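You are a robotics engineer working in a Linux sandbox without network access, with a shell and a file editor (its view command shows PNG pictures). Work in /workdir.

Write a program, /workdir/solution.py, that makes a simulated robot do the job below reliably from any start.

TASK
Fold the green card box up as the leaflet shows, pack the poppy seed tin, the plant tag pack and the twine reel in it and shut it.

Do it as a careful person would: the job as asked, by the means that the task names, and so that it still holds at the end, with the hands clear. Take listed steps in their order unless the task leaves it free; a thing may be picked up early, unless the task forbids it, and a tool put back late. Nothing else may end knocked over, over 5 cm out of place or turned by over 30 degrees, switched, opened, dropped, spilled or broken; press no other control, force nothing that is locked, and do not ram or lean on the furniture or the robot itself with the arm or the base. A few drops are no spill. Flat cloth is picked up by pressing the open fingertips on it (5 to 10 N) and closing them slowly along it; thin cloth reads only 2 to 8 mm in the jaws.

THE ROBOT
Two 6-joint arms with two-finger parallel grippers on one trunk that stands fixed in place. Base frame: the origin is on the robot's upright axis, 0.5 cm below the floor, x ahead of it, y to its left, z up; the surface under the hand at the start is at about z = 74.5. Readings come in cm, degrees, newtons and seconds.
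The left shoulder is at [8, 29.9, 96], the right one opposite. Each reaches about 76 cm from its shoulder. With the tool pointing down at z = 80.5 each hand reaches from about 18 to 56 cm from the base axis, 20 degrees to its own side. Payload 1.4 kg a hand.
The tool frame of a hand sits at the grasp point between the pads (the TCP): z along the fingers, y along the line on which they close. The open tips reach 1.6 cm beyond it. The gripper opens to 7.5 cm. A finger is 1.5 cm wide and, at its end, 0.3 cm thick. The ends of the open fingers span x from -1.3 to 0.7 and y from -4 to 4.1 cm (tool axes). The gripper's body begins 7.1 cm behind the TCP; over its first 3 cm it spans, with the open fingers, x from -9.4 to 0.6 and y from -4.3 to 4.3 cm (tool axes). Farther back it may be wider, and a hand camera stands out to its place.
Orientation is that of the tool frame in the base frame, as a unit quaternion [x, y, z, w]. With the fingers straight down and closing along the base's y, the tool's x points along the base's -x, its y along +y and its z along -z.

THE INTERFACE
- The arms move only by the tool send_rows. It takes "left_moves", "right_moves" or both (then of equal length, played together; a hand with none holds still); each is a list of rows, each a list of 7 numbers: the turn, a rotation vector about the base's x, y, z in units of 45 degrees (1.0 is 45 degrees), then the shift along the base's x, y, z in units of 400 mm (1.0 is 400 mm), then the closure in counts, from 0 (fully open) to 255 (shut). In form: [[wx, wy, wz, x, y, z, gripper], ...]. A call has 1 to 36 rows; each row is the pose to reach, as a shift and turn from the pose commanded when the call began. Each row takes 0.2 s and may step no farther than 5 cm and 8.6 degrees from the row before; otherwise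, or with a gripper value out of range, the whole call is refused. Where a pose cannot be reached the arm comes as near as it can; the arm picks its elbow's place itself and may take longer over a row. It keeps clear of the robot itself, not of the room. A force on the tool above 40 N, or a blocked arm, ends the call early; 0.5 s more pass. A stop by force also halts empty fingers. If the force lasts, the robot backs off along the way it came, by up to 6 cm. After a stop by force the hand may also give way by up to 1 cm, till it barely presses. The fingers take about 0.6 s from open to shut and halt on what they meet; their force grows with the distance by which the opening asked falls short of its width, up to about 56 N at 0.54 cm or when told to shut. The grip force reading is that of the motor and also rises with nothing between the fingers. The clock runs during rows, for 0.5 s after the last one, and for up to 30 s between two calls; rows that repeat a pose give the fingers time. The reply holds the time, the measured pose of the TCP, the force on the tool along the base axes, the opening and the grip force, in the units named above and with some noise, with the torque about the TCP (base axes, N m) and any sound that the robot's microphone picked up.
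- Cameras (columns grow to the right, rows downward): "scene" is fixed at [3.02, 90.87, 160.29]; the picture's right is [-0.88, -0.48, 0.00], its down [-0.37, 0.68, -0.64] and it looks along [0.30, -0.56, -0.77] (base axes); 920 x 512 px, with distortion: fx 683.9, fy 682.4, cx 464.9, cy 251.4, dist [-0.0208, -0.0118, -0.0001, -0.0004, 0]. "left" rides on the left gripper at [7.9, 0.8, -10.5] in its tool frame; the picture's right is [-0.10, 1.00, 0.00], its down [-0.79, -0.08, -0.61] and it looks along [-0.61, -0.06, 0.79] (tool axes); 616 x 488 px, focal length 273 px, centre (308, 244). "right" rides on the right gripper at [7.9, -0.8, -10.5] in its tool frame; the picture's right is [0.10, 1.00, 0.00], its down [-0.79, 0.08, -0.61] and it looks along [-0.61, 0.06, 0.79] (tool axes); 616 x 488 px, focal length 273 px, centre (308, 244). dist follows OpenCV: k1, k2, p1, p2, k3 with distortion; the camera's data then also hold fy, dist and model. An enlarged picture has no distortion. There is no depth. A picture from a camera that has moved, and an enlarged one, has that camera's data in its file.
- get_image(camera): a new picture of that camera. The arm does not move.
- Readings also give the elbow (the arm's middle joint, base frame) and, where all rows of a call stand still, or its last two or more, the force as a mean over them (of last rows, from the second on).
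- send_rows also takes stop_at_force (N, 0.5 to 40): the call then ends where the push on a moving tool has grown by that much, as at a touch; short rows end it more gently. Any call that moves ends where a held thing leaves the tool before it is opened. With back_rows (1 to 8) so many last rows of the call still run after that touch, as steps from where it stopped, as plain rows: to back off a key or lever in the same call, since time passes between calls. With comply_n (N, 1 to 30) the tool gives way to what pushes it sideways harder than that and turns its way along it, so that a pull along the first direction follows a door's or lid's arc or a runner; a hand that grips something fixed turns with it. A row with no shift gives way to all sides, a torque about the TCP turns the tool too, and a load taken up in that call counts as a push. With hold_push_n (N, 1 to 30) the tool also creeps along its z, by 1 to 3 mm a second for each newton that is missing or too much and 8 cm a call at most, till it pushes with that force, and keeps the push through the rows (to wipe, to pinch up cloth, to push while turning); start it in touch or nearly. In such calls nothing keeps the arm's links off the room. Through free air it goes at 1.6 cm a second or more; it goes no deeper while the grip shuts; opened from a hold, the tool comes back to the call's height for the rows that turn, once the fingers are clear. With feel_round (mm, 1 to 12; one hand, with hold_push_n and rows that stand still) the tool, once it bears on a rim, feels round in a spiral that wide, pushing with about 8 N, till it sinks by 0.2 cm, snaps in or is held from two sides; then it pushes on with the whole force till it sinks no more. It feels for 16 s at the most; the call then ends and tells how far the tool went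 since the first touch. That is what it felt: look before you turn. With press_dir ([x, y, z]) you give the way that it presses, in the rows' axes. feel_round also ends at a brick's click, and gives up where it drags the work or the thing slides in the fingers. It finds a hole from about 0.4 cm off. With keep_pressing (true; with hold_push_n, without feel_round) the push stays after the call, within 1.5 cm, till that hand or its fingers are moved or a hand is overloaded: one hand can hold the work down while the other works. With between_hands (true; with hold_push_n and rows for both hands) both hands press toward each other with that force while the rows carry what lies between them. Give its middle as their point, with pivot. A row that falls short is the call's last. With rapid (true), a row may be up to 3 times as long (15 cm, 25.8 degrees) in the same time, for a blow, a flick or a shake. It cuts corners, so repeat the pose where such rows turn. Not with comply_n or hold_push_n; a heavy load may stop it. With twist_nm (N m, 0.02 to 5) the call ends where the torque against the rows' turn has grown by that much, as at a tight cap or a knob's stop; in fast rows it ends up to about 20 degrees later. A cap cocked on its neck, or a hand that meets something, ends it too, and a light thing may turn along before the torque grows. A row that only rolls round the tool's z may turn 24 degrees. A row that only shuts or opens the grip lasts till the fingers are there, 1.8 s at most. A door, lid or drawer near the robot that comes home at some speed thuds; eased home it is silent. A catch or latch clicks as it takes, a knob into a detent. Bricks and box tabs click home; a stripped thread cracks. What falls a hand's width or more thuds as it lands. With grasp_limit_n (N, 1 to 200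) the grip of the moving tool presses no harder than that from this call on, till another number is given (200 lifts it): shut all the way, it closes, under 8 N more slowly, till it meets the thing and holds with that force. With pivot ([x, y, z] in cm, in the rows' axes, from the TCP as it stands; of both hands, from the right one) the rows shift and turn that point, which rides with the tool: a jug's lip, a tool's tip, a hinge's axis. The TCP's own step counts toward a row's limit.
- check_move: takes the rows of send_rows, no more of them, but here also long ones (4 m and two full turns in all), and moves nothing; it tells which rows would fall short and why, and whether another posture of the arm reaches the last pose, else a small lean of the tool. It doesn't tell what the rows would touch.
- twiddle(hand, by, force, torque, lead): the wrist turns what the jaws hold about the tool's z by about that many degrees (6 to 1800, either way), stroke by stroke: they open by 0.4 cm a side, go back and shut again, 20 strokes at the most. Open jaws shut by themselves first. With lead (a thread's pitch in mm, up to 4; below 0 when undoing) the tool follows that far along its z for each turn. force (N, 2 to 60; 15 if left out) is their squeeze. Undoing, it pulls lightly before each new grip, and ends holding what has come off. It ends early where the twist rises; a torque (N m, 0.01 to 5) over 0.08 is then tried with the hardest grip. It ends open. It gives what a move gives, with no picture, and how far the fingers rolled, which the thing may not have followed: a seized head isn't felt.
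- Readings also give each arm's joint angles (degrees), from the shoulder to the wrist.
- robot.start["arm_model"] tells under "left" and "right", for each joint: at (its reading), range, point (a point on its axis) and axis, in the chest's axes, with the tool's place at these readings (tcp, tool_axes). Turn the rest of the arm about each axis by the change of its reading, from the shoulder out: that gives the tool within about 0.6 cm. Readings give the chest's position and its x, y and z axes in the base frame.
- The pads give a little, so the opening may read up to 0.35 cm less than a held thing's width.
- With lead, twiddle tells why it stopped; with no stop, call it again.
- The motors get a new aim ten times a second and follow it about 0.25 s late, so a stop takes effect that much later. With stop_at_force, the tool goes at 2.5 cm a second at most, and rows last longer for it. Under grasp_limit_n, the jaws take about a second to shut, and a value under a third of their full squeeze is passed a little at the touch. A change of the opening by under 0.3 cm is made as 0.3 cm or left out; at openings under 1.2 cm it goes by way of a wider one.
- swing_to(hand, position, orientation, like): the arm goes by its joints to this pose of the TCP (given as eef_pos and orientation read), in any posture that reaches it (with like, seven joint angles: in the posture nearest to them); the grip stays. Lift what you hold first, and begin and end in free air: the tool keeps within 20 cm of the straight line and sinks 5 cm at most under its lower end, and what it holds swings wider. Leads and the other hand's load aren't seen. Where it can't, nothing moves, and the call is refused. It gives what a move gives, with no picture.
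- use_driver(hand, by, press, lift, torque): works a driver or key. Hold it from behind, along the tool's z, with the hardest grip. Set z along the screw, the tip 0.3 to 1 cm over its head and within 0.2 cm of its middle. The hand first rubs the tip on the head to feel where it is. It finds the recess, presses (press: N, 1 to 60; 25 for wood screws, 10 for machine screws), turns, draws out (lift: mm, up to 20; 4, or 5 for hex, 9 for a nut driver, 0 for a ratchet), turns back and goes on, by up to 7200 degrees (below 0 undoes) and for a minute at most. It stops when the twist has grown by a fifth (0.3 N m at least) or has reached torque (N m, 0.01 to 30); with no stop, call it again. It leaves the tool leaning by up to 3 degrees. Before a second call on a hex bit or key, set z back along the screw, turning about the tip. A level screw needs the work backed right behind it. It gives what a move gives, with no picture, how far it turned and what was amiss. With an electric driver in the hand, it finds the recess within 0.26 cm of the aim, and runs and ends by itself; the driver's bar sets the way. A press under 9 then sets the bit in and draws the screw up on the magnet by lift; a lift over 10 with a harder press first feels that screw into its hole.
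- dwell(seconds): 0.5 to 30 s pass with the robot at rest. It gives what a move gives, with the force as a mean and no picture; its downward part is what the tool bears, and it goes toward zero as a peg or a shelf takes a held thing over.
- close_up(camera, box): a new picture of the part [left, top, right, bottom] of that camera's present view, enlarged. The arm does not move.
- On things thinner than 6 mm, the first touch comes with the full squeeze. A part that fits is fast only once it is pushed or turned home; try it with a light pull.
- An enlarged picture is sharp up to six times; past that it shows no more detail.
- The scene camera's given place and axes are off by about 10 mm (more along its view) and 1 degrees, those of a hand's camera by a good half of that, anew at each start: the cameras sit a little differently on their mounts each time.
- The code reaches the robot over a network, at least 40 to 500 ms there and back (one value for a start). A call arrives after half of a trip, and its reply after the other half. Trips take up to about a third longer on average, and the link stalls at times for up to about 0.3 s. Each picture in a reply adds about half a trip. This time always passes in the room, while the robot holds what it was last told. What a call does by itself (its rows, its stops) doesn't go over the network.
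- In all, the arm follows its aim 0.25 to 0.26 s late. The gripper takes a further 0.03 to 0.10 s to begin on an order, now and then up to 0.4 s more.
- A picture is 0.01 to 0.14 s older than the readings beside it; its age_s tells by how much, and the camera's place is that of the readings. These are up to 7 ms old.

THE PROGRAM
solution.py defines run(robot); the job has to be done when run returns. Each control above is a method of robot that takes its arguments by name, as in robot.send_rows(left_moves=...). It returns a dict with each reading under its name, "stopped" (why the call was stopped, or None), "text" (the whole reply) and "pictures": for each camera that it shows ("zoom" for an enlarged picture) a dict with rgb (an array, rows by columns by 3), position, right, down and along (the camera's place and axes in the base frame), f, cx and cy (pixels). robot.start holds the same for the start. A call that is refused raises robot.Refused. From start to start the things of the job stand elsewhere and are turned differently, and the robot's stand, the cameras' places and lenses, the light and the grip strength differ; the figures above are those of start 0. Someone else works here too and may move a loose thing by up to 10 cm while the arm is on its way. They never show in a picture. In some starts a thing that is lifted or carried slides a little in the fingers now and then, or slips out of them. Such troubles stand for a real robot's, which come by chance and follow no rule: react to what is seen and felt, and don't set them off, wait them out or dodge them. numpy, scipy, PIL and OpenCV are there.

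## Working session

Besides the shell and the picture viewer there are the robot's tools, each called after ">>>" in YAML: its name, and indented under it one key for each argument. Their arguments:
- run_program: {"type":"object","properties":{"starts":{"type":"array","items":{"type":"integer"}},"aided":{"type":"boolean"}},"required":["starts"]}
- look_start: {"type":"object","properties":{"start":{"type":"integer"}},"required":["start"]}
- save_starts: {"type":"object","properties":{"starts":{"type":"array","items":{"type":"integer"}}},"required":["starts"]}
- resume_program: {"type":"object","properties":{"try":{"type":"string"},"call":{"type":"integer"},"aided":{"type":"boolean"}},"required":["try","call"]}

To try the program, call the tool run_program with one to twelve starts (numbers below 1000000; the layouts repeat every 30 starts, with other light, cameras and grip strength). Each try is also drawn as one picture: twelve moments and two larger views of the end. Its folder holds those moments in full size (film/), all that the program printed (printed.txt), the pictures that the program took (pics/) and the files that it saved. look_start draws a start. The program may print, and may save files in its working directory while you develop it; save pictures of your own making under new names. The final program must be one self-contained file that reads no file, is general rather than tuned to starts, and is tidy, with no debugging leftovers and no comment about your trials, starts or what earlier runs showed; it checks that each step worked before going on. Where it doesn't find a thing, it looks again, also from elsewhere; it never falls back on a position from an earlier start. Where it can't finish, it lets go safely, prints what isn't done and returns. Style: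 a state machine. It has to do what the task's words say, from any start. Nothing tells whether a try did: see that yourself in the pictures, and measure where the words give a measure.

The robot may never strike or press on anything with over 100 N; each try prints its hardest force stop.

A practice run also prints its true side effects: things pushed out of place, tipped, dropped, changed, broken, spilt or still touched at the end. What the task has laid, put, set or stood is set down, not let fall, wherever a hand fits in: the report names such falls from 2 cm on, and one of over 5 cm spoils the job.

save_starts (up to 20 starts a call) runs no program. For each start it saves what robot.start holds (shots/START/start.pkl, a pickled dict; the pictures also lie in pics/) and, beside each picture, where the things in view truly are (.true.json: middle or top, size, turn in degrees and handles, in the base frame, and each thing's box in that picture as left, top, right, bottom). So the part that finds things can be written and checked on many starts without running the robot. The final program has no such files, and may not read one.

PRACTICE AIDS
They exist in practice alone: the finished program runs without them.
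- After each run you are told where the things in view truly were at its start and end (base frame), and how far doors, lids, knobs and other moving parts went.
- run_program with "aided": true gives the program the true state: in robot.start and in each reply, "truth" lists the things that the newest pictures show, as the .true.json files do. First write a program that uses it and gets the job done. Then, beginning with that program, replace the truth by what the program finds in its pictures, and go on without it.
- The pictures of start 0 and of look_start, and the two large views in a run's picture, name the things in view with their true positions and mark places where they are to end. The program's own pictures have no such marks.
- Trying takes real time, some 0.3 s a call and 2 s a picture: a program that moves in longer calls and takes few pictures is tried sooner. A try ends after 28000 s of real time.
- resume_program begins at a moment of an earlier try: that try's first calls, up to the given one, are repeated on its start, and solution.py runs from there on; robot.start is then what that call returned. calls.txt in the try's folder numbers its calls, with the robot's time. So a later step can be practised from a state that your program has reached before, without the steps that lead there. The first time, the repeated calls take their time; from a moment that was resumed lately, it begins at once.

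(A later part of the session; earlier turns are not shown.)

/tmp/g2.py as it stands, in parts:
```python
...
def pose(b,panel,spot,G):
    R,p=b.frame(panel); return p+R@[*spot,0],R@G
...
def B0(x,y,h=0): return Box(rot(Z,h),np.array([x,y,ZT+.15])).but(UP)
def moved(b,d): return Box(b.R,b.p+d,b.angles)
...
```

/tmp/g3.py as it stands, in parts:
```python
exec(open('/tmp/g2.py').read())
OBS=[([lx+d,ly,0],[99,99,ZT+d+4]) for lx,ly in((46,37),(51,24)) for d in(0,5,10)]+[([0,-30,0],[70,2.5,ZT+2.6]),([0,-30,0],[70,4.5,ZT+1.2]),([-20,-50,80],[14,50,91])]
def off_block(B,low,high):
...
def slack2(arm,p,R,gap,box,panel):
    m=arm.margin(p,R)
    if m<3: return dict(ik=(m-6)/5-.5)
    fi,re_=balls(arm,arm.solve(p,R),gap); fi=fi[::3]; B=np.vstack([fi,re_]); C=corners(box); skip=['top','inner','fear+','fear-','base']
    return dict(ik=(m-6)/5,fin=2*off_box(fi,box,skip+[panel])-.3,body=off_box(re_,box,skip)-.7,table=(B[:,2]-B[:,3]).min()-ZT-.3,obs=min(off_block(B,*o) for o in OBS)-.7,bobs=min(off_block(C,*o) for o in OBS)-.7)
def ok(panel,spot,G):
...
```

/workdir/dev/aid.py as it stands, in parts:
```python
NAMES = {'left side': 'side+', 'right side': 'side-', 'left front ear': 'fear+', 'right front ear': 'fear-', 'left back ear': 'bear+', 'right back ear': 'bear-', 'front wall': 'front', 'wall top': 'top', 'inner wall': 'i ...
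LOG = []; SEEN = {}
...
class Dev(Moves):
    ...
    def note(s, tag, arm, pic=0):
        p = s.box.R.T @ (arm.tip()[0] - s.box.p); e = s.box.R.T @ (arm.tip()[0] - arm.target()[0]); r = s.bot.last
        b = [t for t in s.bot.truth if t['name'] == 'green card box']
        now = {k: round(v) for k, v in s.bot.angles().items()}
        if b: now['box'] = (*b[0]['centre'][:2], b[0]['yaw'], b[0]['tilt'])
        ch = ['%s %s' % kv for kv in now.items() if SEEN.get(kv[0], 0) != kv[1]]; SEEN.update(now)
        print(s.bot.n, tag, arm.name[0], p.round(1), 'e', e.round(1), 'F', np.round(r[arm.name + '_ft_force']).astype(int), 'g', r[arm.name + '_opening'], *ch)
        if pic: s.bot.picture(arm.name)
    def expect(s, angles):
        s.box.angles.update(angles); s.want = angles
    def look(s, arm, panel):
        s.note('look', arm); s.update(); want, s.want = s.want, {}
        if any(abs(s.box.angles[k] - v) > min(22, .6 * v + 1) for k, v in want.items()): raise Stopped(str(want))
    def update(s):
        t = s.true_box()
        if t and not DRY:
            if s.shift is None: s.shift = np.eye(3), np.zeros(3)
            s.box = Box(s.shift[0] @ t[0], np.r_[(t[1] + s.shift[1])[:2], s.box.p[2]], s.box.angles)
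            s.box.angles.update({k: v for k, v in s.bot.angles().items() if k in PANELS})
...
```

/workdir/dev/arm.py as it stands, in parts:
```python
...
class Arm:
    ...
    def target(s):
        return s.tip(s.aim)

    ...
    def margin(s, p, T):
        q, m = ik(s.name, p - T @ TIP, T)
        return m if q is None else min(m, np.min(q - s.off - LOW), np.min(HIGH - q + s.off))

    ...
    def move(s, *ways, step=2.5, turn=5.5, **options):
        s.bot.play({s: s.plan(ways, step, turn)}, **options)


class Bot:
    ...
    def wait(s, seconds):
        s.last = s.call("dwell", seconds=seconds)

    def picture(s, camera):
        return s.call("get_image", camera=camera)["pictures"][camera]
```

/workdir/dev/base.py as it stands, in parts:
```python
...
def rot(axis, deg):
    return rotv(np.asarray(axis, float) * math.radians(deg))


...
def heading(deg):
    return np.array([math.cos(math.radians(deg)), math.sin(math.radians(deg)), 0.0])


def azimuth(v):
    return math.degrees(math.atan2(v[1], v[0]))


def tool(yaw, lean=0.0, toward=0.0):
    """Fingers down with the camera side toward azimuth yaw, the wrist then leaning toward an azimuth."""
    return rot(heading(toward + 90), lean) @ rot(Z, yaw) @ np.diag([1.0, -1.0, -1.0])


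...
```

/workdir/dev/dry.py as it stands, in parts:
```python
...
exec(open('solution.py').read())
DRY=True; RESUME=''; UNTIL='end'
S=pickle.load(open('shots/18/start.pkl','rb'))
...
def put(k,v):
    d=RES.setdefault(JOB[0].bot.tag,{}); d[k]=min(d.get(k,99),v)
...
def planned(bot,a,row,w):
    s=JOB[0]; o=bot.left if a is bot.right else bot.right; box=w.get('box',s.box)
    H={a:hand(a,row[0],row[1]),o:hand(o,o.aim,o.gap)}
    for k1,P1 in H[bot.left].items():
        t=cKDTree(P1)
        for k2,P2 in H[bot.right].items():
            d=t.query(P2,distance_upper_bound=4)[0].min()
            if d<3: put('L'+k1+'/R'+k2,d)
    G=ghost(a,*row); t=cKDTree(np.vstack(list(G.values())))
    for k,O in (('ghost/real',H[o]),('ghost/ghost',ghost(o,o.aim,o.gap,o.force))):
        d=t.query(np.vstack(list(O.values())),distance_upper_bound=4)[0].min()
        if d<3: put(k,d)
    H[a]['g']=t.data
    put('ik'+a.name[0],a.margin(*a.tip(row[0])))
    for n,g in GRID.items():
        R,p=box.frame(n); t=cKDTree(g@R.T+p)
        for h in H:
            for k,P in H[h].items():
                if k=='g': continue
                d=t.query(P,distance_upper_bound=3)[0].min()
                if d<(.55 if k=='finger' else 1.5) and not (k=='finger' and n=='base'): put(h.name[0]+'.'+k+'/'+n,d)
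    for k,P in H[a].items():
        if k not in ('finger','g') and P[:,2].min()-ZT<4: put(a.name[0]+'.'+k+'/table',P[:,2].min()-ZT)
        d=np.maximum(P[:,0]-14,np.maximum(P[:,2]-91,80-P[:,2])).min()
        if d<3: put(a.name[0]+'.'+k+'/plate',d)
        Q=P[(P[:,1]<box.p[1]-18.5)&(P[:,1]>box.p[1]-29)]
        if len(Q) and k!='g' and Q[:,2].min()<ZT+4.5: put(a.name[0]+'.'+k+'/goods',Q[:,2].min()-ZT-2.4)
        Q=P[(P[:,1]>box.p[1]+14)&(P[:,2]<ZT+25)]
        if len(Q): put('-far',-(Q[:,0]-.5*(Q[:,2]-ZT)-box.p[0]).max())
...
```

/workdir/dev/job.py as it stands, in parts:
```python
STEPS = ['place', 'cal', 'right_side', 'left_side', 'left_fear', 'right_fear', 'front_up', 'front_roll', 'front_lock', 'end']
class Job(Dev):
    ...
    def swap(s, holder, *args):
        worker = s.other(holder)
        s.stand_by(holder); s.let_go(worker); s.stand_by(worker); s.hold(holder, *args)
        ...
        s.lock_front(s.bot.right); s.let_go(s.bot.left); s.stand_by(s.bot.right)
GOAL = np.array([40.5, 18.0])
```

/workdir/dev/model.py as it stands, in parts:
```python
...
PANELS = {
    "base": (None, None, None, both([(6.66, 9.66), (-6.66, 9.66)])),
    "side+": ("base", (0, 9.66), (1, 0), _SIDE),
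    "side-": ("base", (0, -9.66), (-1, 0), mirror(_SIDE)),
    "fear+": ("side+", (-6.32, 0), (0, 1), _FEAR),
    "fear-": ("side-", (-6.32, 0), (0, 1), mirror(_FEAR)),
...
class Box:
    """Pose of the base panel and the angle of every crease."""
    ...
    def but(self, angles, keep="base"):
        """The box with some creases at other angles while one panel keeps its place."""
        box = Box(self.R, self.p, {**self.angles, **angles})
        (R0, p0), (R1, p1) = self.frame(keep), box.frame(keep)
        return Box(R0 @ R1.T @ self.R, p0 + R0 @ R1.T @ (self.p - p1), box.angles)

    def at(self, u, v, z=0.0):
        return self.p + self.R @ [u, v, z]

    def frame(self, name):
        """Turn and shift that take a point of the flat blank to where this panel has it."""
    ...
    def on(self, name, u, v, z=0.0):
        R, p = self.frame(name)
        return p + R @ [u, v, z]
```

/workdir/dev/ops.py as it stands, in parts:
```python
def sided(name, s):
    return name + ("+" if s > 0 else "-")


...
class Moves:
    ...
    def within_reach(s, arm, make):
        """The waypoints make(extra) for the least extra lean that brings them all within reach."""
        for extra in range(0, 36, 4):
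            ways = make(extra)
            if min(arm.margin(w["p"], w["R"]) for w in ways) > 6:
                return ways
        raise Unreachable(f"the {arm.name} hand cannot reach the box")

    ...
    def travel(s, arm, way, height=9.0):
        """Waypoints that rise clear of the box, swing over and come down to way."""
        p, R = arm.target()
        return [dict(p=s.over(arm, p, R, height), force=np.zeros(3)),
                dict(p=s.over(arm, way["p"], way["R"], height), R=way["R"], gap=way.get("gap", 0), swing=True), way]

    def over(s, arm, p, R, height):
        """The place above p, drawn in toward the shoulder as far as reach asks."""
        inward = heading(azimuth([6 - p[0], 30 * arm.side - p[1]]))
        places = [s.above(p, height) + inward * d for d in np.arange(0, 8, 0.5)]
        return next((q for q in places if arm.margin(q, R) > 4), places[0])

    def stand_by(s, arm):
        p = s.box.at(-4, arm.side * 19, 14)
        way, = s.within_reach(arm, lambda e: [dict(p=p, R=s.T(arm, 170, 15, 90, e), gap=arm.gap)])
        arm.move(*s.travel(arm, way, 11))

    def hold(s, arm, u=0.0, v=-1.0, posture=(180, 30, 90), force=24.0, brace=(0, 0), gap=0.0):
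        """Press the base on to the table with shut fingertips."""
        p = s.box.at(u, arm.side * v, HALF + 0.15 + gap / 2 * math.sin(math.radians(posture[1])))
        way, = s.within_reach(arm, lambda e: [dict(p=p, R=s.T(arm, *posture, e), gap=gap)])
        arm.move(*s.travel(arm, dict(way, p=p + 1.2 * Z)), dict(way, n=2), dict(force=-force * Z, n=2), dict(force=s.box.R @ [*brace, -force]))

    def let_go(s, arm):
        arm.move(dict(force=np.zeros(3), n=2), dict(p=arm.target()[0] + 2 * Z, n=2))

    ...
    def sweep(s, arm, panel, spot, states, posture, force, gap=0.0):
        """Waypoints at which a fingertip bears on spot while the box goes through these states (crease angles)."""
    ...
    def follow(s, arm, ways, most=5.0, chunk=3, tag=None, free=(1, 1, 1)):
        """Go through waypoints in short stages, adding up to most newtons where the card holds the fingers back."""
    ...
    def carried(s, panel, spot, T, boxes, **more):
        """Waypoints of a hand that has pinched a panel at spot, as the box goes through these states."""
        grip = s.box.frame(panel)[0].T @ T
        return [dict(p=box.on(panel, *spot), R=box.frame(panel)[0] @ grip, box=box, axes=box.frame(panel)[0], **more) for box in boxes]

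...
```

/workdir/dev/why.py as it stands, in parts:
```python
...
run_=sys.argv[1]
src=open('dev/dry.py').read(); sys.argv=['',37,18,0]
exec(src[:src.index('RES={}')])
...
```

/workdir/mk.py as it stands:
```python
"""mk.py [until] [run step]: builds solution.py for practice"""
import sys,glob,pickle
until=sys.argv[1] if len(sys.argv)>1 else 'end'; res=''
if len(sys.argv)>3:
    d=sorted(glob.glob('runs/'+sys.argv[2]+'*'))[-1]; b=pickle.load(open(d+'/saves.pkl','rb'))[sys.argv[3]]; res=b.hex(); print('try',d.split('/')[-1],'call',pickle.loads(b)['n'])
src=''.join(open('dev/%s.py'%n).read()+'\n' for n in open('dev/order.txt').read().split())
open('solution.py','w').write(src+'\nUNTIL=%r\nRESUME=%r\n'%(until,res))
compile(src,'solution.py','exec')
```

```bash
cd /workdir && cat >> dev/ops.py <<'EOF'


    def fold_back_ear(s, arm):
        panel = sided("bear", arm.side)
        ways = s.sweep(arm, panel, (10.0, arm.side * 12.0), np.linspace(-20, 140, 17), (180, 6, 90), 0.7)
        arm.move(*s.travel(arm, dict(ways[0], force=np.zeros(3), box=s.box)))
        s.follow(arm, ways[1:] + ways[-1:] * 2, 1, 3)
        s.note("ear", arm)
        s.bot.wait(3.0)
        arm.move(*[dict(w, force=np.zeros(3)) for w in ways[:7:-1]])
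        s.expect({panel: 80})
        s.look(arm, panel)

    def pinch(s, arm, way, gap, height=9.0, run=4.0):
        """Come in along the fingers, then shut them on the card."""
        way = dict(way, gap=gap, force=np.zeros(3), box=s.box)
        arm.move(*s.travel(arm, dict(way, p=way["p"] - run * way["R"][:, 2]), height), dict(way, n=4), dict(gap=0, n=5), rest=2)
        s.note("pinch", arm)

    def unpinch(s, arm, gap, run=4.0):
        p, T = arm.target()
        arm.move(dict(force=np.zeros(3)), dict(gap=gap, n=4), dict(p=p - run * T[:, 2], n=3))

    def tilt_back(s, arm):
        panel, angles = sided("side", arm.side), np.arange(0, 76, 5.0)
        slide = X * (29 - s.box.p[0])
        boxes = [s.box.but({"back": th}, "back").moved(slide * th / 75) for th in angles]
        ways = s.carried(panel, (2.5, 12.2 * arm.side), s.T(arm, 180, 51, 180), boxes, force=-5 * Z)
        s.pinch(arm, ways[0], 2.5)
        arm.move(*ways)
        s.note("tilt", arm)
        s.bot.picture("scene")
        s.bot.wait(4.0)
        boxes = [s.box.but({"back": th}, "back").moved(slide + X * 6 * (1 - th / 75)) for th in angles[::-1]]
        arm.move(*s.carried(panel, (2.5, 12.2 * arm.side), s.T(arm, 180, 51, 180), boxes, force=np.zeros(3)))
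        s.box = Box(boxes[-1].R, boxes[-1].p, s.box.angles)
        s.expect({"back": 39})
        s.unpinch(arm, 2.5)
        s.look(arm, "back")

    def slide(s, arm, place, turn):
        """Take the box by its right side and slide it to a place and heading."""
        start, shift = azimuth(s.box.R[:, 0]), np.r_[place - s.box.p[:2], 0]
        steps = np.linspace(0, 1, 2 + int(max(abs(turn - start) / 5, np.linalg.norm(shift))))
        boxes = [Box(rot(Z, start + (turn - start) * t), s.box.p + shift * t, s.box.angles) for t in steps]
        ways = s.within_reach(arm, lambda e: s.carried("side-", (0, -12.2), s.T(arm, 180, 0, 0, e), boxes))
        s.pinch(arm, ways[0], 2.5)
        arm.move(*ways, rest=1)
        s.box = boxes[-1]
        s.unpinch(arm, 2.5)
        s.look(arm, None)

    def fold_flap(s, arm, panel, spot, facing, sink=0.0):
        """Pinch a flap of the raised lid and turn it far over, while the box bears on the table."""
        out = np.cross(Z, [*PANELS[panel][2], 0])
        grip, back = np.array([np.cross(out, facing * Z), facing * Z, -out]).T, s.box.angles["back"]

        def way(th, lower):
            box = s.box.but({"back": back - lower}).but({"back": back, panel: th}, "back")
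            return dict(p=box.on(panel, *spot), R=box.frame(panel)[0] @ grip, box=box)
        first = max(22.0, s.box.angles[panel])
        ways = [way(first + (148 - first) * t, sink * t) for t in np.linspace(0, 1, 24)]
        s.pinch(arm, ways[0], 6.0, 20, 5.0)
        arm.move(*[dict(w, force=-Z) for w in ways])
        s.note("over", arm)
        s.bot.picture("scene")
        s.bot.wait(5.0)
        arm.move(*[way(88 + 60 * t, sink * t) for t in np.linspace(1, 0, 12)])
        s.expect({panel: 87})
        s.unpinch(arm, 3.0)
        s.look(arm, panel)
EOF
python3 - <<'EOF'
s=open('dev/model.py').read()
s=s.replace("    def at(self","    def moved(self, shift):\n        return Box(self.R, self.p + shift, self.angles)\n\n    def at(self")
open('dev/model.py','w').write(s)
s=open('dev/job.py').read()
s=s.replace("'front_lock', 'end']","'front_lock', 'end', 'left_bear', 'right_bear', 'back_up', 'wing_r', 'wing_l', 'tuck', 'done']")
s=s.replace("GOAL = np","""    def end(s):
        s.update(); s.slide(s.bot.left, (35, s.box.p[1]), 0)
    def left_bear(s):
        s.stand_by(s.bot.left); s.hold(s.bot.right, -2.5, 4, (180, 28, 90), 10); s.fold_back_ear(s.bot.left)
    def right_bear(s):
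        s.swap(s.bot.left, -2.5, 4, (180, 28, 90), 10); s.fold_back_ear(s.bot.right)
    def back_up(s):
        s.stand_by(s.bot.right); s.bot.right.move(dict(p=np.array([30, -36, 97.]), R=tool(180), swing=True)); s.let_go(s.bot.left); s.tilt_back(s.bot.left)
    def wing_r(s):
        s.slide(s.bot.left, (35, 21), -50); s.fold_flap(s.bot.left, 'wing-', (18.85, -10.9), 1)
    def wing_l(s):
        s.slide(s.bot.left, (34, 21), 22); s.fold_flap(s.bot.left, 'wing+', (18.85, 10.9), -1)
    def tuck(s):
        s.slide(s.bot.left, (36, 19), 95); s.fold_flap(s.bot.left, 'tuck', (25.4, 4), -1, 20)
GOAL = np""")
open('dev/job.py','w').write(s)
s=open('dev/dry.py').read().replace("UNTIL='end'","UNTIL='done'"); open('dev/dry.py','w').write(s)
s=open('mk.py').read().replace("else 'end'","else 'done'"); open('mk.py','w').write(s)
EOF
python3 mk.py done 050 end; python3 dev/dry.py 40.5 13 0 end
```

```text
try 050_start21 call 140
FAIL wing_r the left hand cannot reach [33. -0. 95.]
end ikl 20.0 Lbody/Rbody 2.8 Larm/Rbody 0.2 Larm/Rarm 1.1 ghost/real 0.2 ghost/ghost 0.2 Larm/Rfinger 0.3 l.finger/side- 0.1
left_bear Larm/Rfinger 2.0 Larm/Rbody 0.2 Larm/Rarm 0.7 ghost/real 0.2 ghost/ghost 0.2 ikl 24.5 Lbody/Rfinger 3.0 Lbody/Rbody 2.1 -far -14.3 ikr 31.7 r.finger/side- 0.5 l.finger/bear+ 0.1
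right_bear ikl 25.6 r.finger/side- 0.5 -far -6.9 ikr 11.1 l.finger/side+ 0.5 r.finger/bear- 0.1
back_up ikr 7.0 l.finger/side+ 0.1 ikl 7.1 -far -10.9 l.cam/plate 2.9 l.g/plate 2.9 l.cam/table 2.1
wing_r ikl 8.9 -far 11.3 l.cam/plate 2.9 l.g/plate 2.9 l.finger/side- 0.1
time 338
```

```bash
cd /workdir && python3 - <<'EOF'
s=open('dev/ops.py').read()
s=s.replace('''    def pinch(s, arm, way, gap, height=9.0, run=4.0):
        """Come in along the fingers, then shut them on the card."""
        way = dict(way, gap=gap, force=np.zeros(3), box=s.box)
        arm.move(*s.travel(arm, dict(way, p=way["p"] - run * way["R"][:, 2]), height), dict(way, n=4), dict(gap=0, n=5), rest=2)
''','''    def pinch(s, arm, way, gap, via=(), run=4.0):
        """Come in along the fingers, then shut them on the card."""
        first, *more = [dict(p=w["p"] - run * w["R"][:, 2], R=w["R"], gap=gap) for w in (*via, way)]
        arm.move(*s.travel(arm, first, s.top()), *more, dict(p=way["p"], n=4), dict(gap=0, n=5), rest=2)
''')
s=s.replace("s.pinch(arm, ways[0], 6.0, 20, 5.0)","s.pinch(arm, ways[0], 6.0, [way(th, 0) for th in np.linspace(95, first, 4)], 5.0)")
s=s.replace("    def over(s, arm","""    def top(s):
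        return max(9.0, 2 + max(s.box.on(name, *corner)[2] for name in PANELS for corner in PANELS[name][3]) - s.box.p[2])

    def park(s, arm):
        arm.move(*s.travel(arm, dict(p=np.array([30, 36 * arm.side, 97.0]), R=tool(180), gap=arm.gap), 14))

    def over(s, arm""")
open('dev/ops.py','w').write(s)
s=open('dev/job.py').read()
s=s.replace("s.update(); s.slide(","s.update(); s.park(s.bot.right); s.slide(")
s=s.replace("s.stand_by(s.bot.right); s.bot.right.move(dict(p=np.array([30, -36, 97.]), R=tool(180), swing=True));","s.park(s.bot.right);")
open('dev/job.py','w').write(s)
EOF
python3 mk.py done 050 end; python3 dev/dry.py 40.5 13 0 end;  python3 dev/dry.py 40.5 22 0 end
```

```text
try 050_start21 call 140
end ikr 11.2 ikl 20.0 l.finger/side- 0.1
left_bear ikl 24.5 -far -14.3 ikr 11.2 r.finger/side- 0.5 l.finger/bear+ 0.1
right_bear ikl 25.6 r.finger/side- 0.5 -far -6.9 ikr 11.1 l.finger/side+ 0.5 r.finger/bear- 0.1
back_up ikr 6.4 l.finger/side+ 0.1 ikl 7.1 -far -10.9 l.cam/plate 2.9 l.g/plate 2.9 l.cam/table 2.1
wing_r ikl 8.9 -far 11.4 l.cam/plate 1.0 l.g/plate 1.0 l.finger/side- 0.1 l.body/plate 1.1 l.arm/plate 1.3 l.finger/wing- 0.1
wing_l ikl 4.3 l.finger/side- 0.1 -far -9.3 l.finger/wing+ 0.1 l.arm/wing- 0.5
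tuck ikl 9.3 -far -1.0 l.finger/side- 0.1 l.finger/tuck 0.1 l.arm/base 0.1 l.arm/table 1.1 l.body/bear+ 1.1 l.body/bear- 0.6 l.body/table 3.8
time 445
end ikr 11.2 ikl 28.3 l.finger/side- 0.1
left_bear ikl 22.0 -far -14.5 ikr 11.2 r.finger/side- 0.5 l.finger/bear+ 0.1
right_bear ikl 22.0 r.finger/side- 0.5 -far -6.9 ikr 20.2 l.finger/side+ 0.5 r.finger/bear- 0.1
back_up ikr 9.3 l.finger/side+ 0.1 ikl 3.5 -far -12.4 l.cam/plate 2.9 l.g/plate 2.8 l.arm/plate 2.8 l.cam/table 2.1
wing_r ikl 5.5 -far 11.4 l.cam/plate 1.0 l.arm/plate 1.3 l.g/plate 1.0 l.finger/side- 0.1 l.body/plate 1.1 l.finger/wing- 0.1
wing_l ikl 4.3 l.finger/side- 0.1 -far -9.3 l.finger/wing+ 0.1 l.arm/wing- 0.5
tuck ikl 9.3 -far -1.0 l.finger/side- 0.1 l.finger/tuck 0.1 l.arm/base 0.1 l.arm/table 1.1 l.body/bear+ 1.1 l.body/bear- 0.6 l.body/table 3.8
time 450
```

```bash
cd /workdir && python3 mk.py tuck 050 end
```

```text
try 050_start21 call 140
```

>>> resume_program:
  try: "050_start21"
  call: 140
  aided: true

```text
start 21: the program ran to its end; ended at 338 s after 31 calls; force stops 0; side effects: none; picture: runs/051_start21/film.png
truly, at the start (base frame, cm): green card box middle [43.7, 16.5, 74.0], turned -91.0 degrees; poppy seed tin middle [30.1, -10.3, 75.3], turned -90.0 degrees; green card box inside top [43.9, 16.5, 74.2], turned -91.0 degrees; plant tag pack middle [38.7, -10.3, 75.1], turned -86.0 degrees; twine reel middle [47.2, -10.2, 75.2], turned -90.0 degrees; green card box wall top middle [32.0, 16.7, 74.0], turned to -0.0 degrees (shut 90.0, open 0.0); green card box inner wall middle [29.4, 16.7, 74.0], turned to 0.0 degrees (shut 90.0, open 0.0); green card box front wall middle [34.7, 16.7, 74.0], turned to -0.0 degrees (shut 90.0, open 0.0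); green card box right front ear middle [34.3, 4.7, 74.0], turned to -0.0 degrees (shut 90.0, open 0.0); green card box right side middle [43.6, 4.5, 74.0], turned to 0.0 degrees (shut 90.0, open 0.0); green card box left front ear middle [34.7, 28.7, 74.0], turned to -0.0 degrees (shut 90.0, open 0.0); goods tray middle [38.7, -10.3, 74.4], turned -90.0 degrees; green card box left side middle [43.9, 28.6, 74.0], turned to 0.0 degrees (shut 90.0, open 0.0); green card box back wall middle [52.8, 16.4, 74.0], turned to -0.0 degrees (shut 90.0, open 0.0); green card box right back ear middle [52.6, 4.4, 74.0], turned to 0.0 degrees (shut 90.0, open 0.0); green card box left back ear middle [52.9, 28.4, 74.0], turned to 0.0 degrees (shut 90.0, open 0.0)
truly, at the end (base frame, cm): green card box middle [34.5, 13.2, 74.0], turned -89.0 degrees; poppy seed tin middle [30.1, -10.3, 75.3], turned -90.0 degrees; plant tag pack middle [38.7, -10.3, 75.1], turned -86.0 degrees; twine reel middle [47.2, -10.2, 75.2], turned -90.0 degrees; green card box left side middle [34.3, 22.9, 76.4], turned to 90.0 degrees (shut 90.0, open 0.0); green card box left back ear middle [41.1, 20.3, 76.4], turned to 80.3 degrees (shut 90.0, open 0.0); green card box wall top middle [28.1, 13.1, 78.7], turned to 93.7 degrees (shut 90.0, open 0.0); green card box front wall middle [27.8, 13.1, 76.4], turned to 89.4 degrees (shut 90.0, open 0.0); green card box back wall middle [43.5, 13.3, 74.0], turned to 0.0 degrees (shut 90.0, open 0.0); green card box right back ear middle [41.2, 6.3, 76.4], turned to 82.3 degrees (shut 90.0, open 0.0); green card box right side middle [34.6, 3.5, 76.4], turned to 89.8 degrees (shut 90.0, open 0.0); green card box left lid wing middle [52.1, 24.4, 74.0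], turned to 0.0 degrees (shut 90.0, open 0.0); moisture meter middle [20.8, -63.1, 90.9], turned 90.0 degrees; green card box lid middle [52.0, 13.5, 74.0], turned to -0.0 degrees (shut 90.0, open 0.0); green card box right lid wing middle [52.4, 2.5, 74.0], turned to 0.0 degrees (shut 90.0, open 0.0); green card box lid flap middle [60.1, 13.6, 74.0], turned to 0.0 degrees (shut 90.0, open 0.0)
truly, parts that move: green card box wall top turns from 90 (shut) to 0 (open) degrees: -0 at the start, -0 to 93.7 on the way, 93.7 at the end; green card box inner wall turns from 90 (shut) to 0 (open) degrees: 0 at the start, 0 to 101.1 on the way, 85.5 at the end; green card box front wall turns from 90 (shut) to 0 (open) degrees: -0 at the start, -0 to 89.5 on the way, 89.4 at the end; green card box right front ear turns from 90 (shut) to 0 (open) degrees: -0 at the start, -0 to 89.6 on the way, 89.6 at the end; green card box right side turns from 90 (shut) to 0 (open) degrees: 0 at the start, 0 to 89.8 on the way, 89.8 at the end; green card box left front ear turns from 90 (shut) to 0 (open) degrees: -0 at the start, -0 to -0 on the way, -0 at the end; green card box left side turns from 90 (shut) to 0 (open) degrees: 0 at the start, 0 to 90 on the way, 90 at the end; green card box back wall turns from 90 (shut) to 0 (open) degrees: -0 at the start, -0 to -0 on the way, 0 at the end
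== end 140 t 263.3
142 pinch l [ -0.4 -10.    2.2] e [-0.4 -0.3 -0.3] F [-1  0  2] g 0.22 side- 90 fear- 90 bear- -1 inner 85 top 94 front 89 side+ 90 box (41.2, 12.6, -88.0, 0)
144 look l [ 0.  -9.8  6.2] e [ 0.  -0.2 -0.4] F [ 0  1 -2] g 2.5 box (34.4, 13.1, -89.0, 0)
== left_bear 144 t 277.4
153 ear l [4.1 6.6 2.2] e [-0.1  0.2 -0.2] F [ 5  0 -1] g 0.0 bear+ 140 box (34.5, 13.3, -89.0, 0)
155 look l [8.7 6.8 2.2] e [-0.1 -0.1 -0.2] F [-5  0  1] g 0.0 bear+ 80
== right_bear 155 t 301.9
166 ear r [ 4.5 -6.7  2.2] e [ 0.2 -0.4 -0.2] F [ 6  4 -1] g 0.0 bear- 144 inner 86 box (34.5, 13.2, -89.0, 0)
168 look r [ 8.9 -7.   2.4] e [ 0.1 -0.1  0.1] F [-4 -3  2] g 0.0 bear- 82
== back_up 168 t 328.8
FAIL back_up Stopped("row 13 (row 13: the arm would meet the robot's body; short by 1.2 cm and 1.0 degrees)")
```

```bash
cd /workdir && cat dev/why.py; python3 dev/why.py 051; tail -3 runs/051_start21/calls.txt | cut -c1-300
```

```text
import sys,glob
run_=sys.argv[1]
src=open('dev/dry.py').read(); sys.argv=['',37,18,0]
exec(src[:src.index('RES={}')])
L=pickle.load(open(sorted(glob.glob('runs/'+run_+'*'))[-1]+'/log.pkl','rb')); r=[l for l in L if l[1]=='send_rows'][-1][3]
np.set_printoptions(suppress=True,precision=1)
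class F: start=r
b=Bot(F); H={a:hand(a,a.q(),a.gap) for a in (b.left,b.right)}
for a in H:
    p,T,P,_=fk(a.name,a.q(),True); print(a.name,a.q(),'elbow',P[2],'j4',P[3],'j5',P[4],'tcp',p,'cam',p+T@[8.6,0,-11.4],r[a.name+'_ft_force'])
for k1,P1 in H[b.left].items():
    for k2,P2 in H[b.right].items():
        d=cKDTree(P1).query(P2)[0]
        if d.min()<6: print(k1,k2,d.min().round(1),P2[d.argmin()])
left [ 23.2  -8.8 166.2 -23.  108.3  13.8] elbow [  4.1  30.8 122.1] j4 [ 17.9  24.9 101.8] j5 [22.7 22.8 96.6] tcp [32.2 23.4 82.3] cam [18.  23.4 83.4] [0.0, 0.0, 2.3]
right [-10.4   5.1  98.4  76.1  93.  -13.7] elbow [ 10.3 -30.8 122.3] j4 [ 35.1 -35.3 122.4] j5 [ 35.1 -35.3 115. ] tcp [ 30.7 -36.5  98.4] cam [ 22.1 -36.4 109.9] [2.6, -0.2, 1.6]
169 333.4 s send_rows
170 334.9 s send_rows
171 338.1 s send_rows
```

View /workdir/runs/051_start21/film.png

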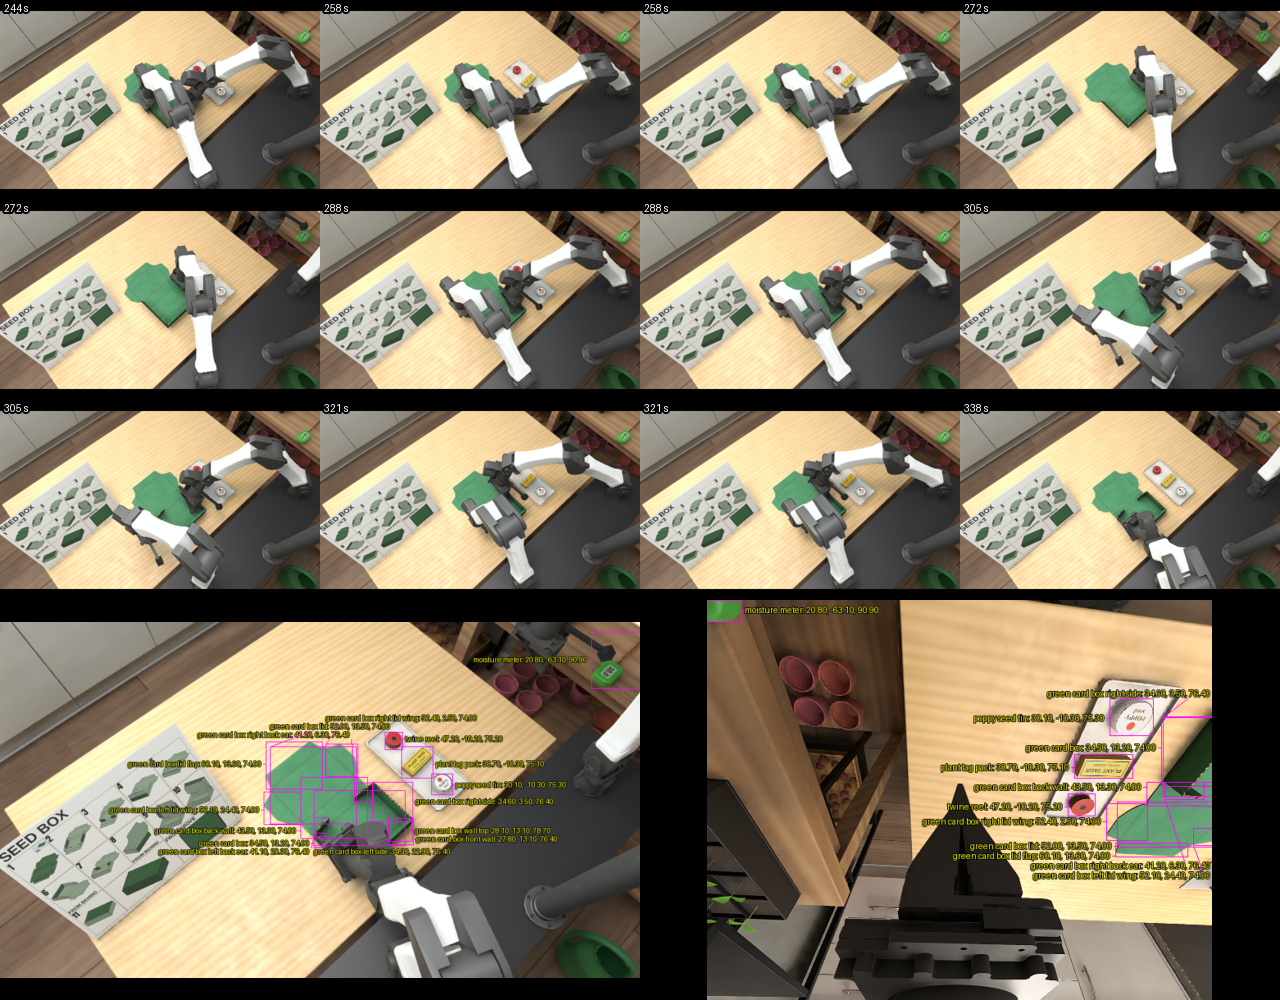

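```bash
cd /workdir && python3 - <<'EOF'
s=open('dev/ops.py').read()
s=s.replace('''    def pinch(s, arm, way, gap, via=(), run=4.0):
        """Come in along the fingers, then shut them on the card."""
        first, *more = [dict(p=w["p"] - run * w["R"][:, 2], R=w["R"], gap=gap) for w in (*via, way)]
''','''    def pinch(s, arm, way, gap, via=()):
        """Come in from above, or along the fingers by way of other postures, and shut them on the card."""
        first, *more = [dict(p=w["p"] - 4.2 * w["R"][:, 2], R=w["R"], gap=gap) for w in via] or [dict(p=way["p"] + 4 * Z, R=way["R"], gap=gap)]
''')
s=s.replace("np.linspace(95, first, 4)], 5.0)","np.linspace(95, first, 4)])")
s=s.replace('''    def unpinch(s, arm, gap, run=4.0):
        p, T = arm.target()
        arm.move(dict(force=np.zeros(3)), dict(gap=gap, n=4), dict(p=p - run * T[:, 2], n=3))''','''    def unpinch(s, arm, gap, out=Z):
        arm.move(dict(force=np.zeros(3)), dict(gap=gap, n=4), dict(p=arm.target()[0] + 4 * out, n=3))''')
s=s.replace("s.unpinch(arm, 3.0)","s.unpinch(arm, 3.0, -arm.target()[1][:, 2])")
open('dev/ops.py','w').write(s)
s=open('dev/job.py').read()
s=s.replace("(35, s.box.p[1]), 0)","(38, s.box.p[1]), 0)").replace("(35, 21), -50","(38, 22), -50")
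open('dev/job.py','w').write(s)
s=open('dev/aid.py').read().replace("'tuck flap'","'lid flap'"); open('dev/aid.py','w').write(s)
s=open('dev/dry.py').read().replace("if d<3: put(a.name[0]+'.'+k+'/plate',d)","if d<3.5: put(a.name[0]+'.'+k+'/plate',d)").replace("    put('ik'+","    if row[0][2]>155: put('-q3',-row[0][2])\n    put('ik'+"); open('dev/dry.py','w').write(s)
EOF
python3 mk.py tuck 050 end; python3 dev/dry.py 40.5 13 0 end;  python3 dev/dry.py 40.5 22 0 end | head -4
```

```text
try 050_start21 call 140
FAIL wing_r the left hand cannot reach [42.  5. 83.]
end ikr 11.2 ikl 20.0 l.finger/side- 0.1
left_bear ikl 20.4 -far -14.3 ikr 11.2 r.finger/side- 0.5 l.finger/bear+ 0.1
right_bear ikl 20.2 r.finger/side- 0.5 -far -7.0 ikr 21.0 l.finger/side+ 0.5 r.finger/bear- 0.2
back_up ikr 8.0 l.finger/side+ 0.1 ikl 12.5 -far -10.9 -q3 -162.5 l.cam/table 2.1
wing_r -q3 -158.6 ikl 14.9 -far 9.1 l.finger/side- 0.1 l.finger/wing- 0.1
time 350
FAIL wing_r the left hand cannot reach [42.  5. 83.]
end ikr 11.2 ikl 28.3 l.finger/side- 0.1
left_bear ikl 20.5 -far -14.5 ikr 11.2 r.finger/side- 0.5 l.finger/bear+ 0.1
right_bear ikl 20.2 r.finger/side- 0.5 -far -6.9 ikr 15.7 l.finger/side+ 0.5 r.finger/bear- 0.1
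```

```bash
cd /workdir && sed -i "s/,'fear-','base'\]/,'fear-']/; s/\[14,50,91\]/[16,50,91]/; s/-ZT-.3,obs/-ZT-1.2,obs/" /tmp/g3.py && cat > /tmp/s6.py <<'EOF'
exec(open('/tmp/g3.py').read())
from scipy.optimize import minimize
panel=sys.argv[1]; flip=1 if panel=='wing-' else -1; extra={'wing-':{},'wing+':{'wing-':87},'tuck':{'wing+':87,'wing-':87}}[panel]
def ev(x):
    bx,by,h,psi,al,sink,a0=x; sink=abs(sink); a0=min(a0,30); al=np.clip(al,-1,1); G=grip(panel,psi,flip); spot={'wing+':(18.85+al*1.2,11.1),'wing-':(18.85+al*1.2,-11.1),'tuck':(25.6,al*5.5)}[panel]; w={}
    for rest in (36,42):
      for k,t,run in ((0,0,4.2),(1,0,0),(4,1,0),(2,.5,4.2),(3,.8,0)):
        b=B0(bx,by,h).but({'back':rest-sink*t,**extra}).but({'back':rest},'back').but({panel:a0+(147-a0)*t}); p,R=pose(b,panel,spot,G)
        for key,v in slack2(L,p-run*R[:,2],R,6 if k<2 else .3,b,panel).items():
            if v<w.get(key,(9,))[0]: w[key]=(v,k)
    return w
f=lambda x:sum(np.exp(-1.5*v[0]) for k,v in ev(x).items())+abs(x[3])*.002+abs(x[5])*.002+x[6]*.003
x=np.array({'wing-':[37,20,-50,0,0,0,22],'wing+':[34,21,22,0,0,0,22],'tuck':[36,19,95,0,.7,20,22]}[panel],float); st=np.array([2,2,8,8,.5,6,4.]); fx=f(x); rng=np.random.default_rng(0)
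for i in range(700):
    y=x+st*rng.normal(size=7)*(rng.random(7)<.5)*(1-i/850); y[0]=max(y[0],34); fy=f(y)
    if fy<fx: x,fx=y,fy
print(panel,x.round(1).tolist(),{k:(round(float(v[0]),1),v[1]) for k,v in ev(x).items()})
EOF
export OMP_NUM_THREADS=1; python3 /tmp/s6.py wing- & python3 /tmp/s6.py wing+; python3 /tmp/s6.py tuck; wait
```

```text
wing- [36.0, 20.8, -42.9, 0.7, 1.5, 0.1, 28.7] {'ik': (2.5, 0), 'table': (4.9, 1), 'obs': (2.6, 0), 'bobs': (2.0, 4), 'fin': (0.7, 4), 'body': (1.6, 4)}
wing+ [34.0, 21.3, 11.8, -21.2, 0.6, 2.6, 30.0] {'ik': (0.4, 0), 'table': (1.0, 1), 'obs': (0.8, 1), 'bobs': (1.8, 4), 'fin': (0.5, 4), 'body': (1.2, 4)}
tuck [35.2, 21.6, 91.6, -2.8, 3.4, 25.5, 32.0] {'ik': (1.5, 0), 'obs': (1.4, 3), 'bobs': (1.5, 4), 'fin': (0.7, 4), 'body': (0.2, 4), 'table': (2.3, 4)}
```

```bash
cd /workdir && python3 - <<'EOF'
s=open('/tmp/s6.py').read()
s=s.replace("bx,by,h,psi,al,sink,a0=x;","bx,by,h,dh,al,sink,a0=x; psi=0;").replace("B0(bx,by,h)","B0(bx,by,h+dh*t)").replace("[34,21,22,0,0,0,22]","[34,20,35,-25,0,0,22]")
open('/tmp/s7.py','w').write(s)
EOF
export OMP_NUM_THREADS=1; python3 /tmp/s7.py wing- & python3 /tmp/s7.py wing+; python3 /tmp/s7.py tuck; wait
```

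```text
wing- [35.9, 20.6, -41.4, -0.1, 1.1, 0.0, 30.4] {'ik': (2.8, 0), 'table': (5.0, 1), 'obs': (2.9, 1), 'bobs': (1.9, 4), 'fin': (0.7, 4), 'body': (1.6, 4)}
wing+ [34.0, 20.8, 27.4, -27.3, 1.3, -0.0, 30.6] {'ik': (2.9, 0), 'table': (5.0, 1), 'obs': (2.0, 1), 'bobs': (1.2, 4), 'fin': (0.7, 4), 'body': (1.5, 4)}
tuck [34.8, 21.5, 93.2, -2.3, 1.4, 26.5, 31.0] {'ik': (1.2, 0), 'obs': (1.7, 3), 'bobs': (1.6, 4), 'fin': (0.7, 4), 'body': (0.2, 4), 'table': (2.1, 4)}
```

```bash
cd /workdir && python3 - <<'EOF'
s=open('dev/ops.py').read()
a=s.index("    def fold_flap")
s=s[:a]+'''    def fold_flap(s, arm, panel, spot, facing, sink=0.0, swivel=0.0):
        """Pinch a flap of the raised lid and turn it far over, while the box bears on the table."""
        out = np.cross(Z, [*PANELS[panel][2], 0])
        grip, back = np.array([np.cross(out, facing * Z), facing * Z, -out]).T, s.box.angles["back"]

        def way(th):
            t = (th - 30) / 117
            box = s.box.moved(turn=swivel * t).but({"back": back - sink * t}).but({"back": back, panel: th}, "back")
            return dict(p=box.on(panel, *spot), R=box.frame(panel)[0] @ grip, box=box)
        ways = [way(th) for th in np.linspace(30, 147, 24)]
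        via = s.carried(panel, spot, s.box.frame(panel)[0] @ grip, [s.box.but({panel: th}) for th in (90, 70, 50, 30)])
        s.pinch(arm, ways[0], 6.5, via)
        arm.move(*[dict(w, force=-Z) for w in ways])
        s.note("over", arm)
        s.bot.picture("scene")
        s.bot.wait(5.0)
        arm.move(*ways[:10:-1])
        s.box = s.box.moved(turn=swivel / 2)
        s.expect({panel: 87})
        arm.move(*s.carried(panel, spot, s.box.frame(panel)[0] @ grip, [s.box]))
        s.unpinch(arm, 3.0, -arm.target()[1][:, 2])
        s.look(arm, panel)
'''
open('dev/ops.py','w').write(s)
s=open('dev/model.py').read()
s=s.replace("def moved(self, shift):\n        return Box(self.R, self.p + shift","def moved(self, shift=0.0, turn=0.0):\n        return Box(rot(Z, turn) @ self.R, self.p + shift")
open('dev/model.py','w').write(s)
s=open('dev/job.py').read()
s=s.replace("(38, 22), -50","(36, 20.7), -42").replace("(18.85, -10.9), 1)","(19.8, -11.0), 1)").replace("(34, 21), 22","(34, 20.8), 27").replace("(18.85, 10.9), -1)","(19.8, 11.0), -1, 0, -27)").replace("(36, 19), 95","(35, 21.5), 92").replace("(25.4, 4), -1, 20","(25.5, 5.5), -1, 26")
open('dev/job.py','w').write(s)
EOF
python3 mk.py done 050 end; python3 dev/dry.py 40.5 13 0 back_up
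```

```text
try 050_start21 call 140
back_up ikr 8.0 l.finger/side+ 0.1 ikl 12.5 -far -10.9 -q3 -162.5 l.cam/table 2.1
wing_r -q3 -158.6 ikl 16.0 -far 9.1 l.finger/side- 0.1 l.finger/wing- 0.1
wing_l ikl 20.3 l.finger/side- 0.1 -far -8.2 l.finger/wing+ 0.0
tuck ikl 12.7 -far -2.8 l.finger/side- 0.1 l.finger/tuck 0.0 l.arm/base 1.3 l.body/bear+ 0.6 l.body/bear- 1.4 l.body/table 3.5 l.arm/table 4.0 l.finger/lid 0.2
time 443
```

>>> resume_program:
  try: "050_start21"
  call: 140
  aided: true

```text
start 21: the program ran to its end; ended at 382 s after 40 calls; force stops 0; side effects: swap box right dust is still touched; picture: runs/052_start21/film.png
truly, at the start (base frame, cm): green card box middle [43.7, 16.5, 74.0], turned -91.0 degrees; poppy seed tin middle [30.1, -10.3, 75.3], turned -90.0 degrees; green card box inside top [43.9, 16.5, 74.2], turned -91.0 degrees; plant tag pack middle [38.7, -10.3, 75.1], turned -86.0 degrees; twine reel middle [47.2, -10.2, 75.2], turned -90.0 degrees; green card box wall top middle [32.0, 16.7, 74.0], turned to -0.0 degrees (shut 90.0, open 0.0); green card box inner wall middle [29.4, 16.7, 74.0], turned to 0.0 degrees (shut 90.0, open 0.0); green card box front wall middle [34.7, 16.7, 74.0], turned to -0.0 degrees (shut 90.0, open 0.0); green card box right front ear middle [34.3, 4.7, 74.0], turned to -0.0 degrees (shut 90.0, open 0.0); green card box right side middle [43.6, 4.5, 74.0], turned to 0.0 degrees (shut 90.0, open 0.0); green card box left front ear middle [34.7, 28.7, 74.0], turned to -0.0 degrees (shut 90.0, open 0.0); goods tray middle [38.7, -10.3, 74.4], turned -90.0 degrees; green card box left side middle [43.9, 28.6, 74.0], turned to 0.0 degrees (shut 90.0, open 0.0); green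 card box back wall middle [52.8, 16.4, 74.0], turned to -0.0 degrees (shut 90.0, open 0.0); green card box right back ear middle [52.6, 4.4, 74.0], turned to 0.0 degrees (shut 90.0, open 0.0); green card box left back ear middle [52.9, 28.4, 74.0], turned to 0.0 degrees (shut 90.0, open 0.0)
truly, at the end (base frame, cm): green card box middle [35.1, 20.6, 74.4], turned -131.0 degrees; poppy seed tin middle [30.1, -10.3, 75.3], turned -90.0 degrees; green card box inside top [35.2, 20.5, 74.5], turned -131.0 degrees; plant tag pack middle [38.7, -10.3, 75.1], turned -86.0 degrees; twine reel middle [47.2, -10.2, 75.2], turned -90.0 degrees; green card box right lid wing middle [40.6, 1.3, 78.4], turned to 19.2 degrees (shut 90.0, open 0.0); goods tray middle [38.7, -10.3, 74.4], turned -90.0 degrees; green card box right back ear middle [35.5, 10.9, 76.4], turned to 82.1 degrees (shut 90.0, open 0.0); green card box lid middle [47.7, 9.5, 77.8], turned to 2.6 degrees (shut 90.0, open 0.0); green card box lid flap middle [53.3, 4.6, 80.8], turned to 0.0 degrees (shut 90.0, open 0.0); green card box back wall middle [41.7, 14.8, 74.8], turned to 21.7 degrees (shut 90.0, open 0.0); green card box right side middle [28.8, 13.3, 76.7], turned to 89.5 degrees (shut 90.0, open 0.0); moisture meter middle [20.8, -63.1, 90.9], turned 90.0 degrees; green card box left back ear middle [44.8, 21.4, 76.4], turned to 82.7 degrees (shut 90.0, open 0.0); green card box left lid wing middle [55.1, 17.6, 77.9], turned to 0.4 degrees (shut 90.0, open 0.0); green card box inner wall middle [30.7, 24.5, 77.0], turned to 88.3 degrees (shut 90.0, open 0.0)
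truly, parts that move: green card box wall top turns from 90 (shut) to 0 (open) degrees: -0 at the start, -0 to 93.7 on the way, 90.8 at the end; green card box inner wall turns from 90 (shut) to 0 (open) degrees: 0 at the start, 0 to 88.3 on the way, 88.3 at the end; green card box front wall turns from 90 (shut) to 0 (open) degrees: -0 at the start, -0 to 89.4 on the way, 89.4 at the end; green card box right front ear turns from 90 (shut) to 0 (open) degrees: -0 at the start, -0 to 89.6 on the way, 89.6 at the end; green card box right side turns from 90 (shut) to 0 (open) degrees: 0 at the start, 0 to 89.7 on the way, 89.5 at the end; green card box left front ear turns from 90 (shut) to 0 (open) degrees: -0 at the start, -0 to -0 on the way, -0 at the end; green card box left side turns from 90 (shut) to 0 (open) degrees: 0 at the start, 0 to 90.4 on the way, 90 at the end; green card box back wall turns from 90 (shut) to 0 (open) degrees: -0 at the start, -0 to 58.4 on the way, 21.7 at the end
== end 140 t 263.3
142 pinch l [ -0.5 -10.    2. ] e [-0.5 -0.3 -0.5] F [-1  0  1] g 0.2 side- 90 fear- 90 bear- -1 inner 85 top 94 front 89 side+ 90 box (41.3, 12.6, -88.0, 0)
144 look l [-0.1 -9.9  6.2] e [-0.1 -0.2 -0.4] F [ 0  1 -1] g 2.5 box (37.4, 13.1, -89.0, 0)
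== left_bear 144 t 276.8
153 ear l [4.1 6.5 2.2] e [-0.1  0.1 -0.2] F [ 4 -2 -1] g 0.0 bear+ 140 box (37.4, 13.2, -89.0, 0)
155 look l [8.6 6.7 2.1] e [-0.2 -0.1 -0.3] F [-5  1  0] g 0.0 bear+ 81
== right_bear 155 t 301.8
166 ear r [ 4.8 -6.4  2.2] e [ 0.3 -0.4 -0.1] F [6 4 0] g 0.0 bear- 143 inner 86 box (37.4, 13.1, -89.0, 0)
168 look r [ 8.9 -7.   2.5] e [ 0.  -0.1  0.1] F [-7 -5  0] g 0.0 bear- 82
== back_up 168 t 328.8
171 pinch l [1.7 9.8 1.7] e [-0.8  0.2 -0.8] F [1 1 2] g 0.22 box (37.5, 13.4, -89.0, 1)
172 tilt l [4.8 9.5 5.5] e [ 5.9 -0.2  0.9] F [ 3  1 17] g 0.22 bear+ 88 inner 88 top 91 back 58 bear- 87 side- 89 box (40.3, 13.1, -89.0, 58)
176 look l [3.1 9.4 7.2] e [ 0.6 -0.2  0.6] F [ 0  1 -3] g 2.5 bear+ 84 back 26 bear- 82 box (34.3, 13.5, -90.0, 0)
== wing_r 176 t 357.0
177 pinch l [-0.4 -9.8  2. ] e [-0.4 -0.1 -0.6] F [1 0 2] g 0.22 back 25 box (34.3, 13.5, -89.0, 0)
179 look l [  0.3 -10.    6.3] e [ 0.3 -0.3 -0.2] F [ 0 -1 -2] g 2.5 side- 90 back 23 bear+ 83 box (35.0, 20.5, -132.0, 0)
180 pinch l [ 18.1 -10.8   5.4] e [-0.3 -0.  -0.5] F [ 0 -4 -2] g 0.54 wing- 19 lid 3 back 22 box (35.1, 20.6, -131.0, 3)
FAIL wing_r Unreachable('the left hand cannot reach [44.  2. 80.]')
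```

```bash
cd /workdir && python3 - <<'EOF'
s=open('dev/ops.py').read()
a=s.index("    def tilt_back"); b=s.index("    def slide")
s=s[:a]+'''    def tilt_back(s, arm):
        """Stand the box on its back wall; half way up it is drawn near, where the wrist can lean farthest."""
        def ways(angles, places, press):
            steps = np.linspace(0, 1, 2 + int(abs(angles[1] - angles[0]) / 4 + abs(places[1] - places[0])))
            boxes = [s.box.but({"back": np.interp(t, (0, 1), angles)}, "back").moved(X * (np.interp(t, (0, 1), places) - x) + Z * 0.4 * (not press)) for t in steps]
            return s.carried(sided("side", arm.side), (2.5, 12.2 * arm.side), s.T(arm, 180, 51, 180), boxes, force=-press * Z)
        x = s.box.p[0]
        start, stand = ways((0, 45), (x, x), 3), [w for w in ways((26, 89), (27, 27), 4) if arm.margin(w["p"], w["R"]) > 4]
        s.pinch(arm, start[0], 2.5)
        arm.move(*start, *ways((45, 26), (x, x), 0), *ways((26, 26), (x, 27), 0))
        s.note("near", arm)
        arm.move(*stand, rest=1)
        s.note("tilt", arm)
        s.bot.wait(6.0)
        s.note("tilt", arm)
        arm.move(*stand[:5:-1], *ways((45, 45), (27, 37), 0), *ways((45, 0), (37, 37), 0))
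        s.box = s.box.moved(X * (37 - x))
        s.expect({"back": 39})
        s.unpinch(arm, 2.5)
        s.look(arm, "back")
        for i in range(3): s.bot.wait(15); s.note("creep", arm)

'''+s[b:]
open('dev/ops.py','w').write(s)
EOF
python3 mk.py done 052 back_up; for y in 2 13 22; do python3 dev/dry.py 40.5 $y 0 back_up | head -1; done
```

```text
try 052_start21 call 168
FAIL end the left hand cannot reach [40. -8. 81.]
back_up ikr 8.0 l.finger/side+ 0.0 ikl 8.3 -far -12.0 -q3 -158.1 l.cam/table 2.1 l.cam/plate 1.8 l.g/plate 0.8
back_up ikr 4.3 l.finger/side+ 0.0 ikl 9.2 -far -13.3 -q3 -161.0 l.cam/table 2.1 l.cam/plate 1.8 l.g/plate 0.7
```

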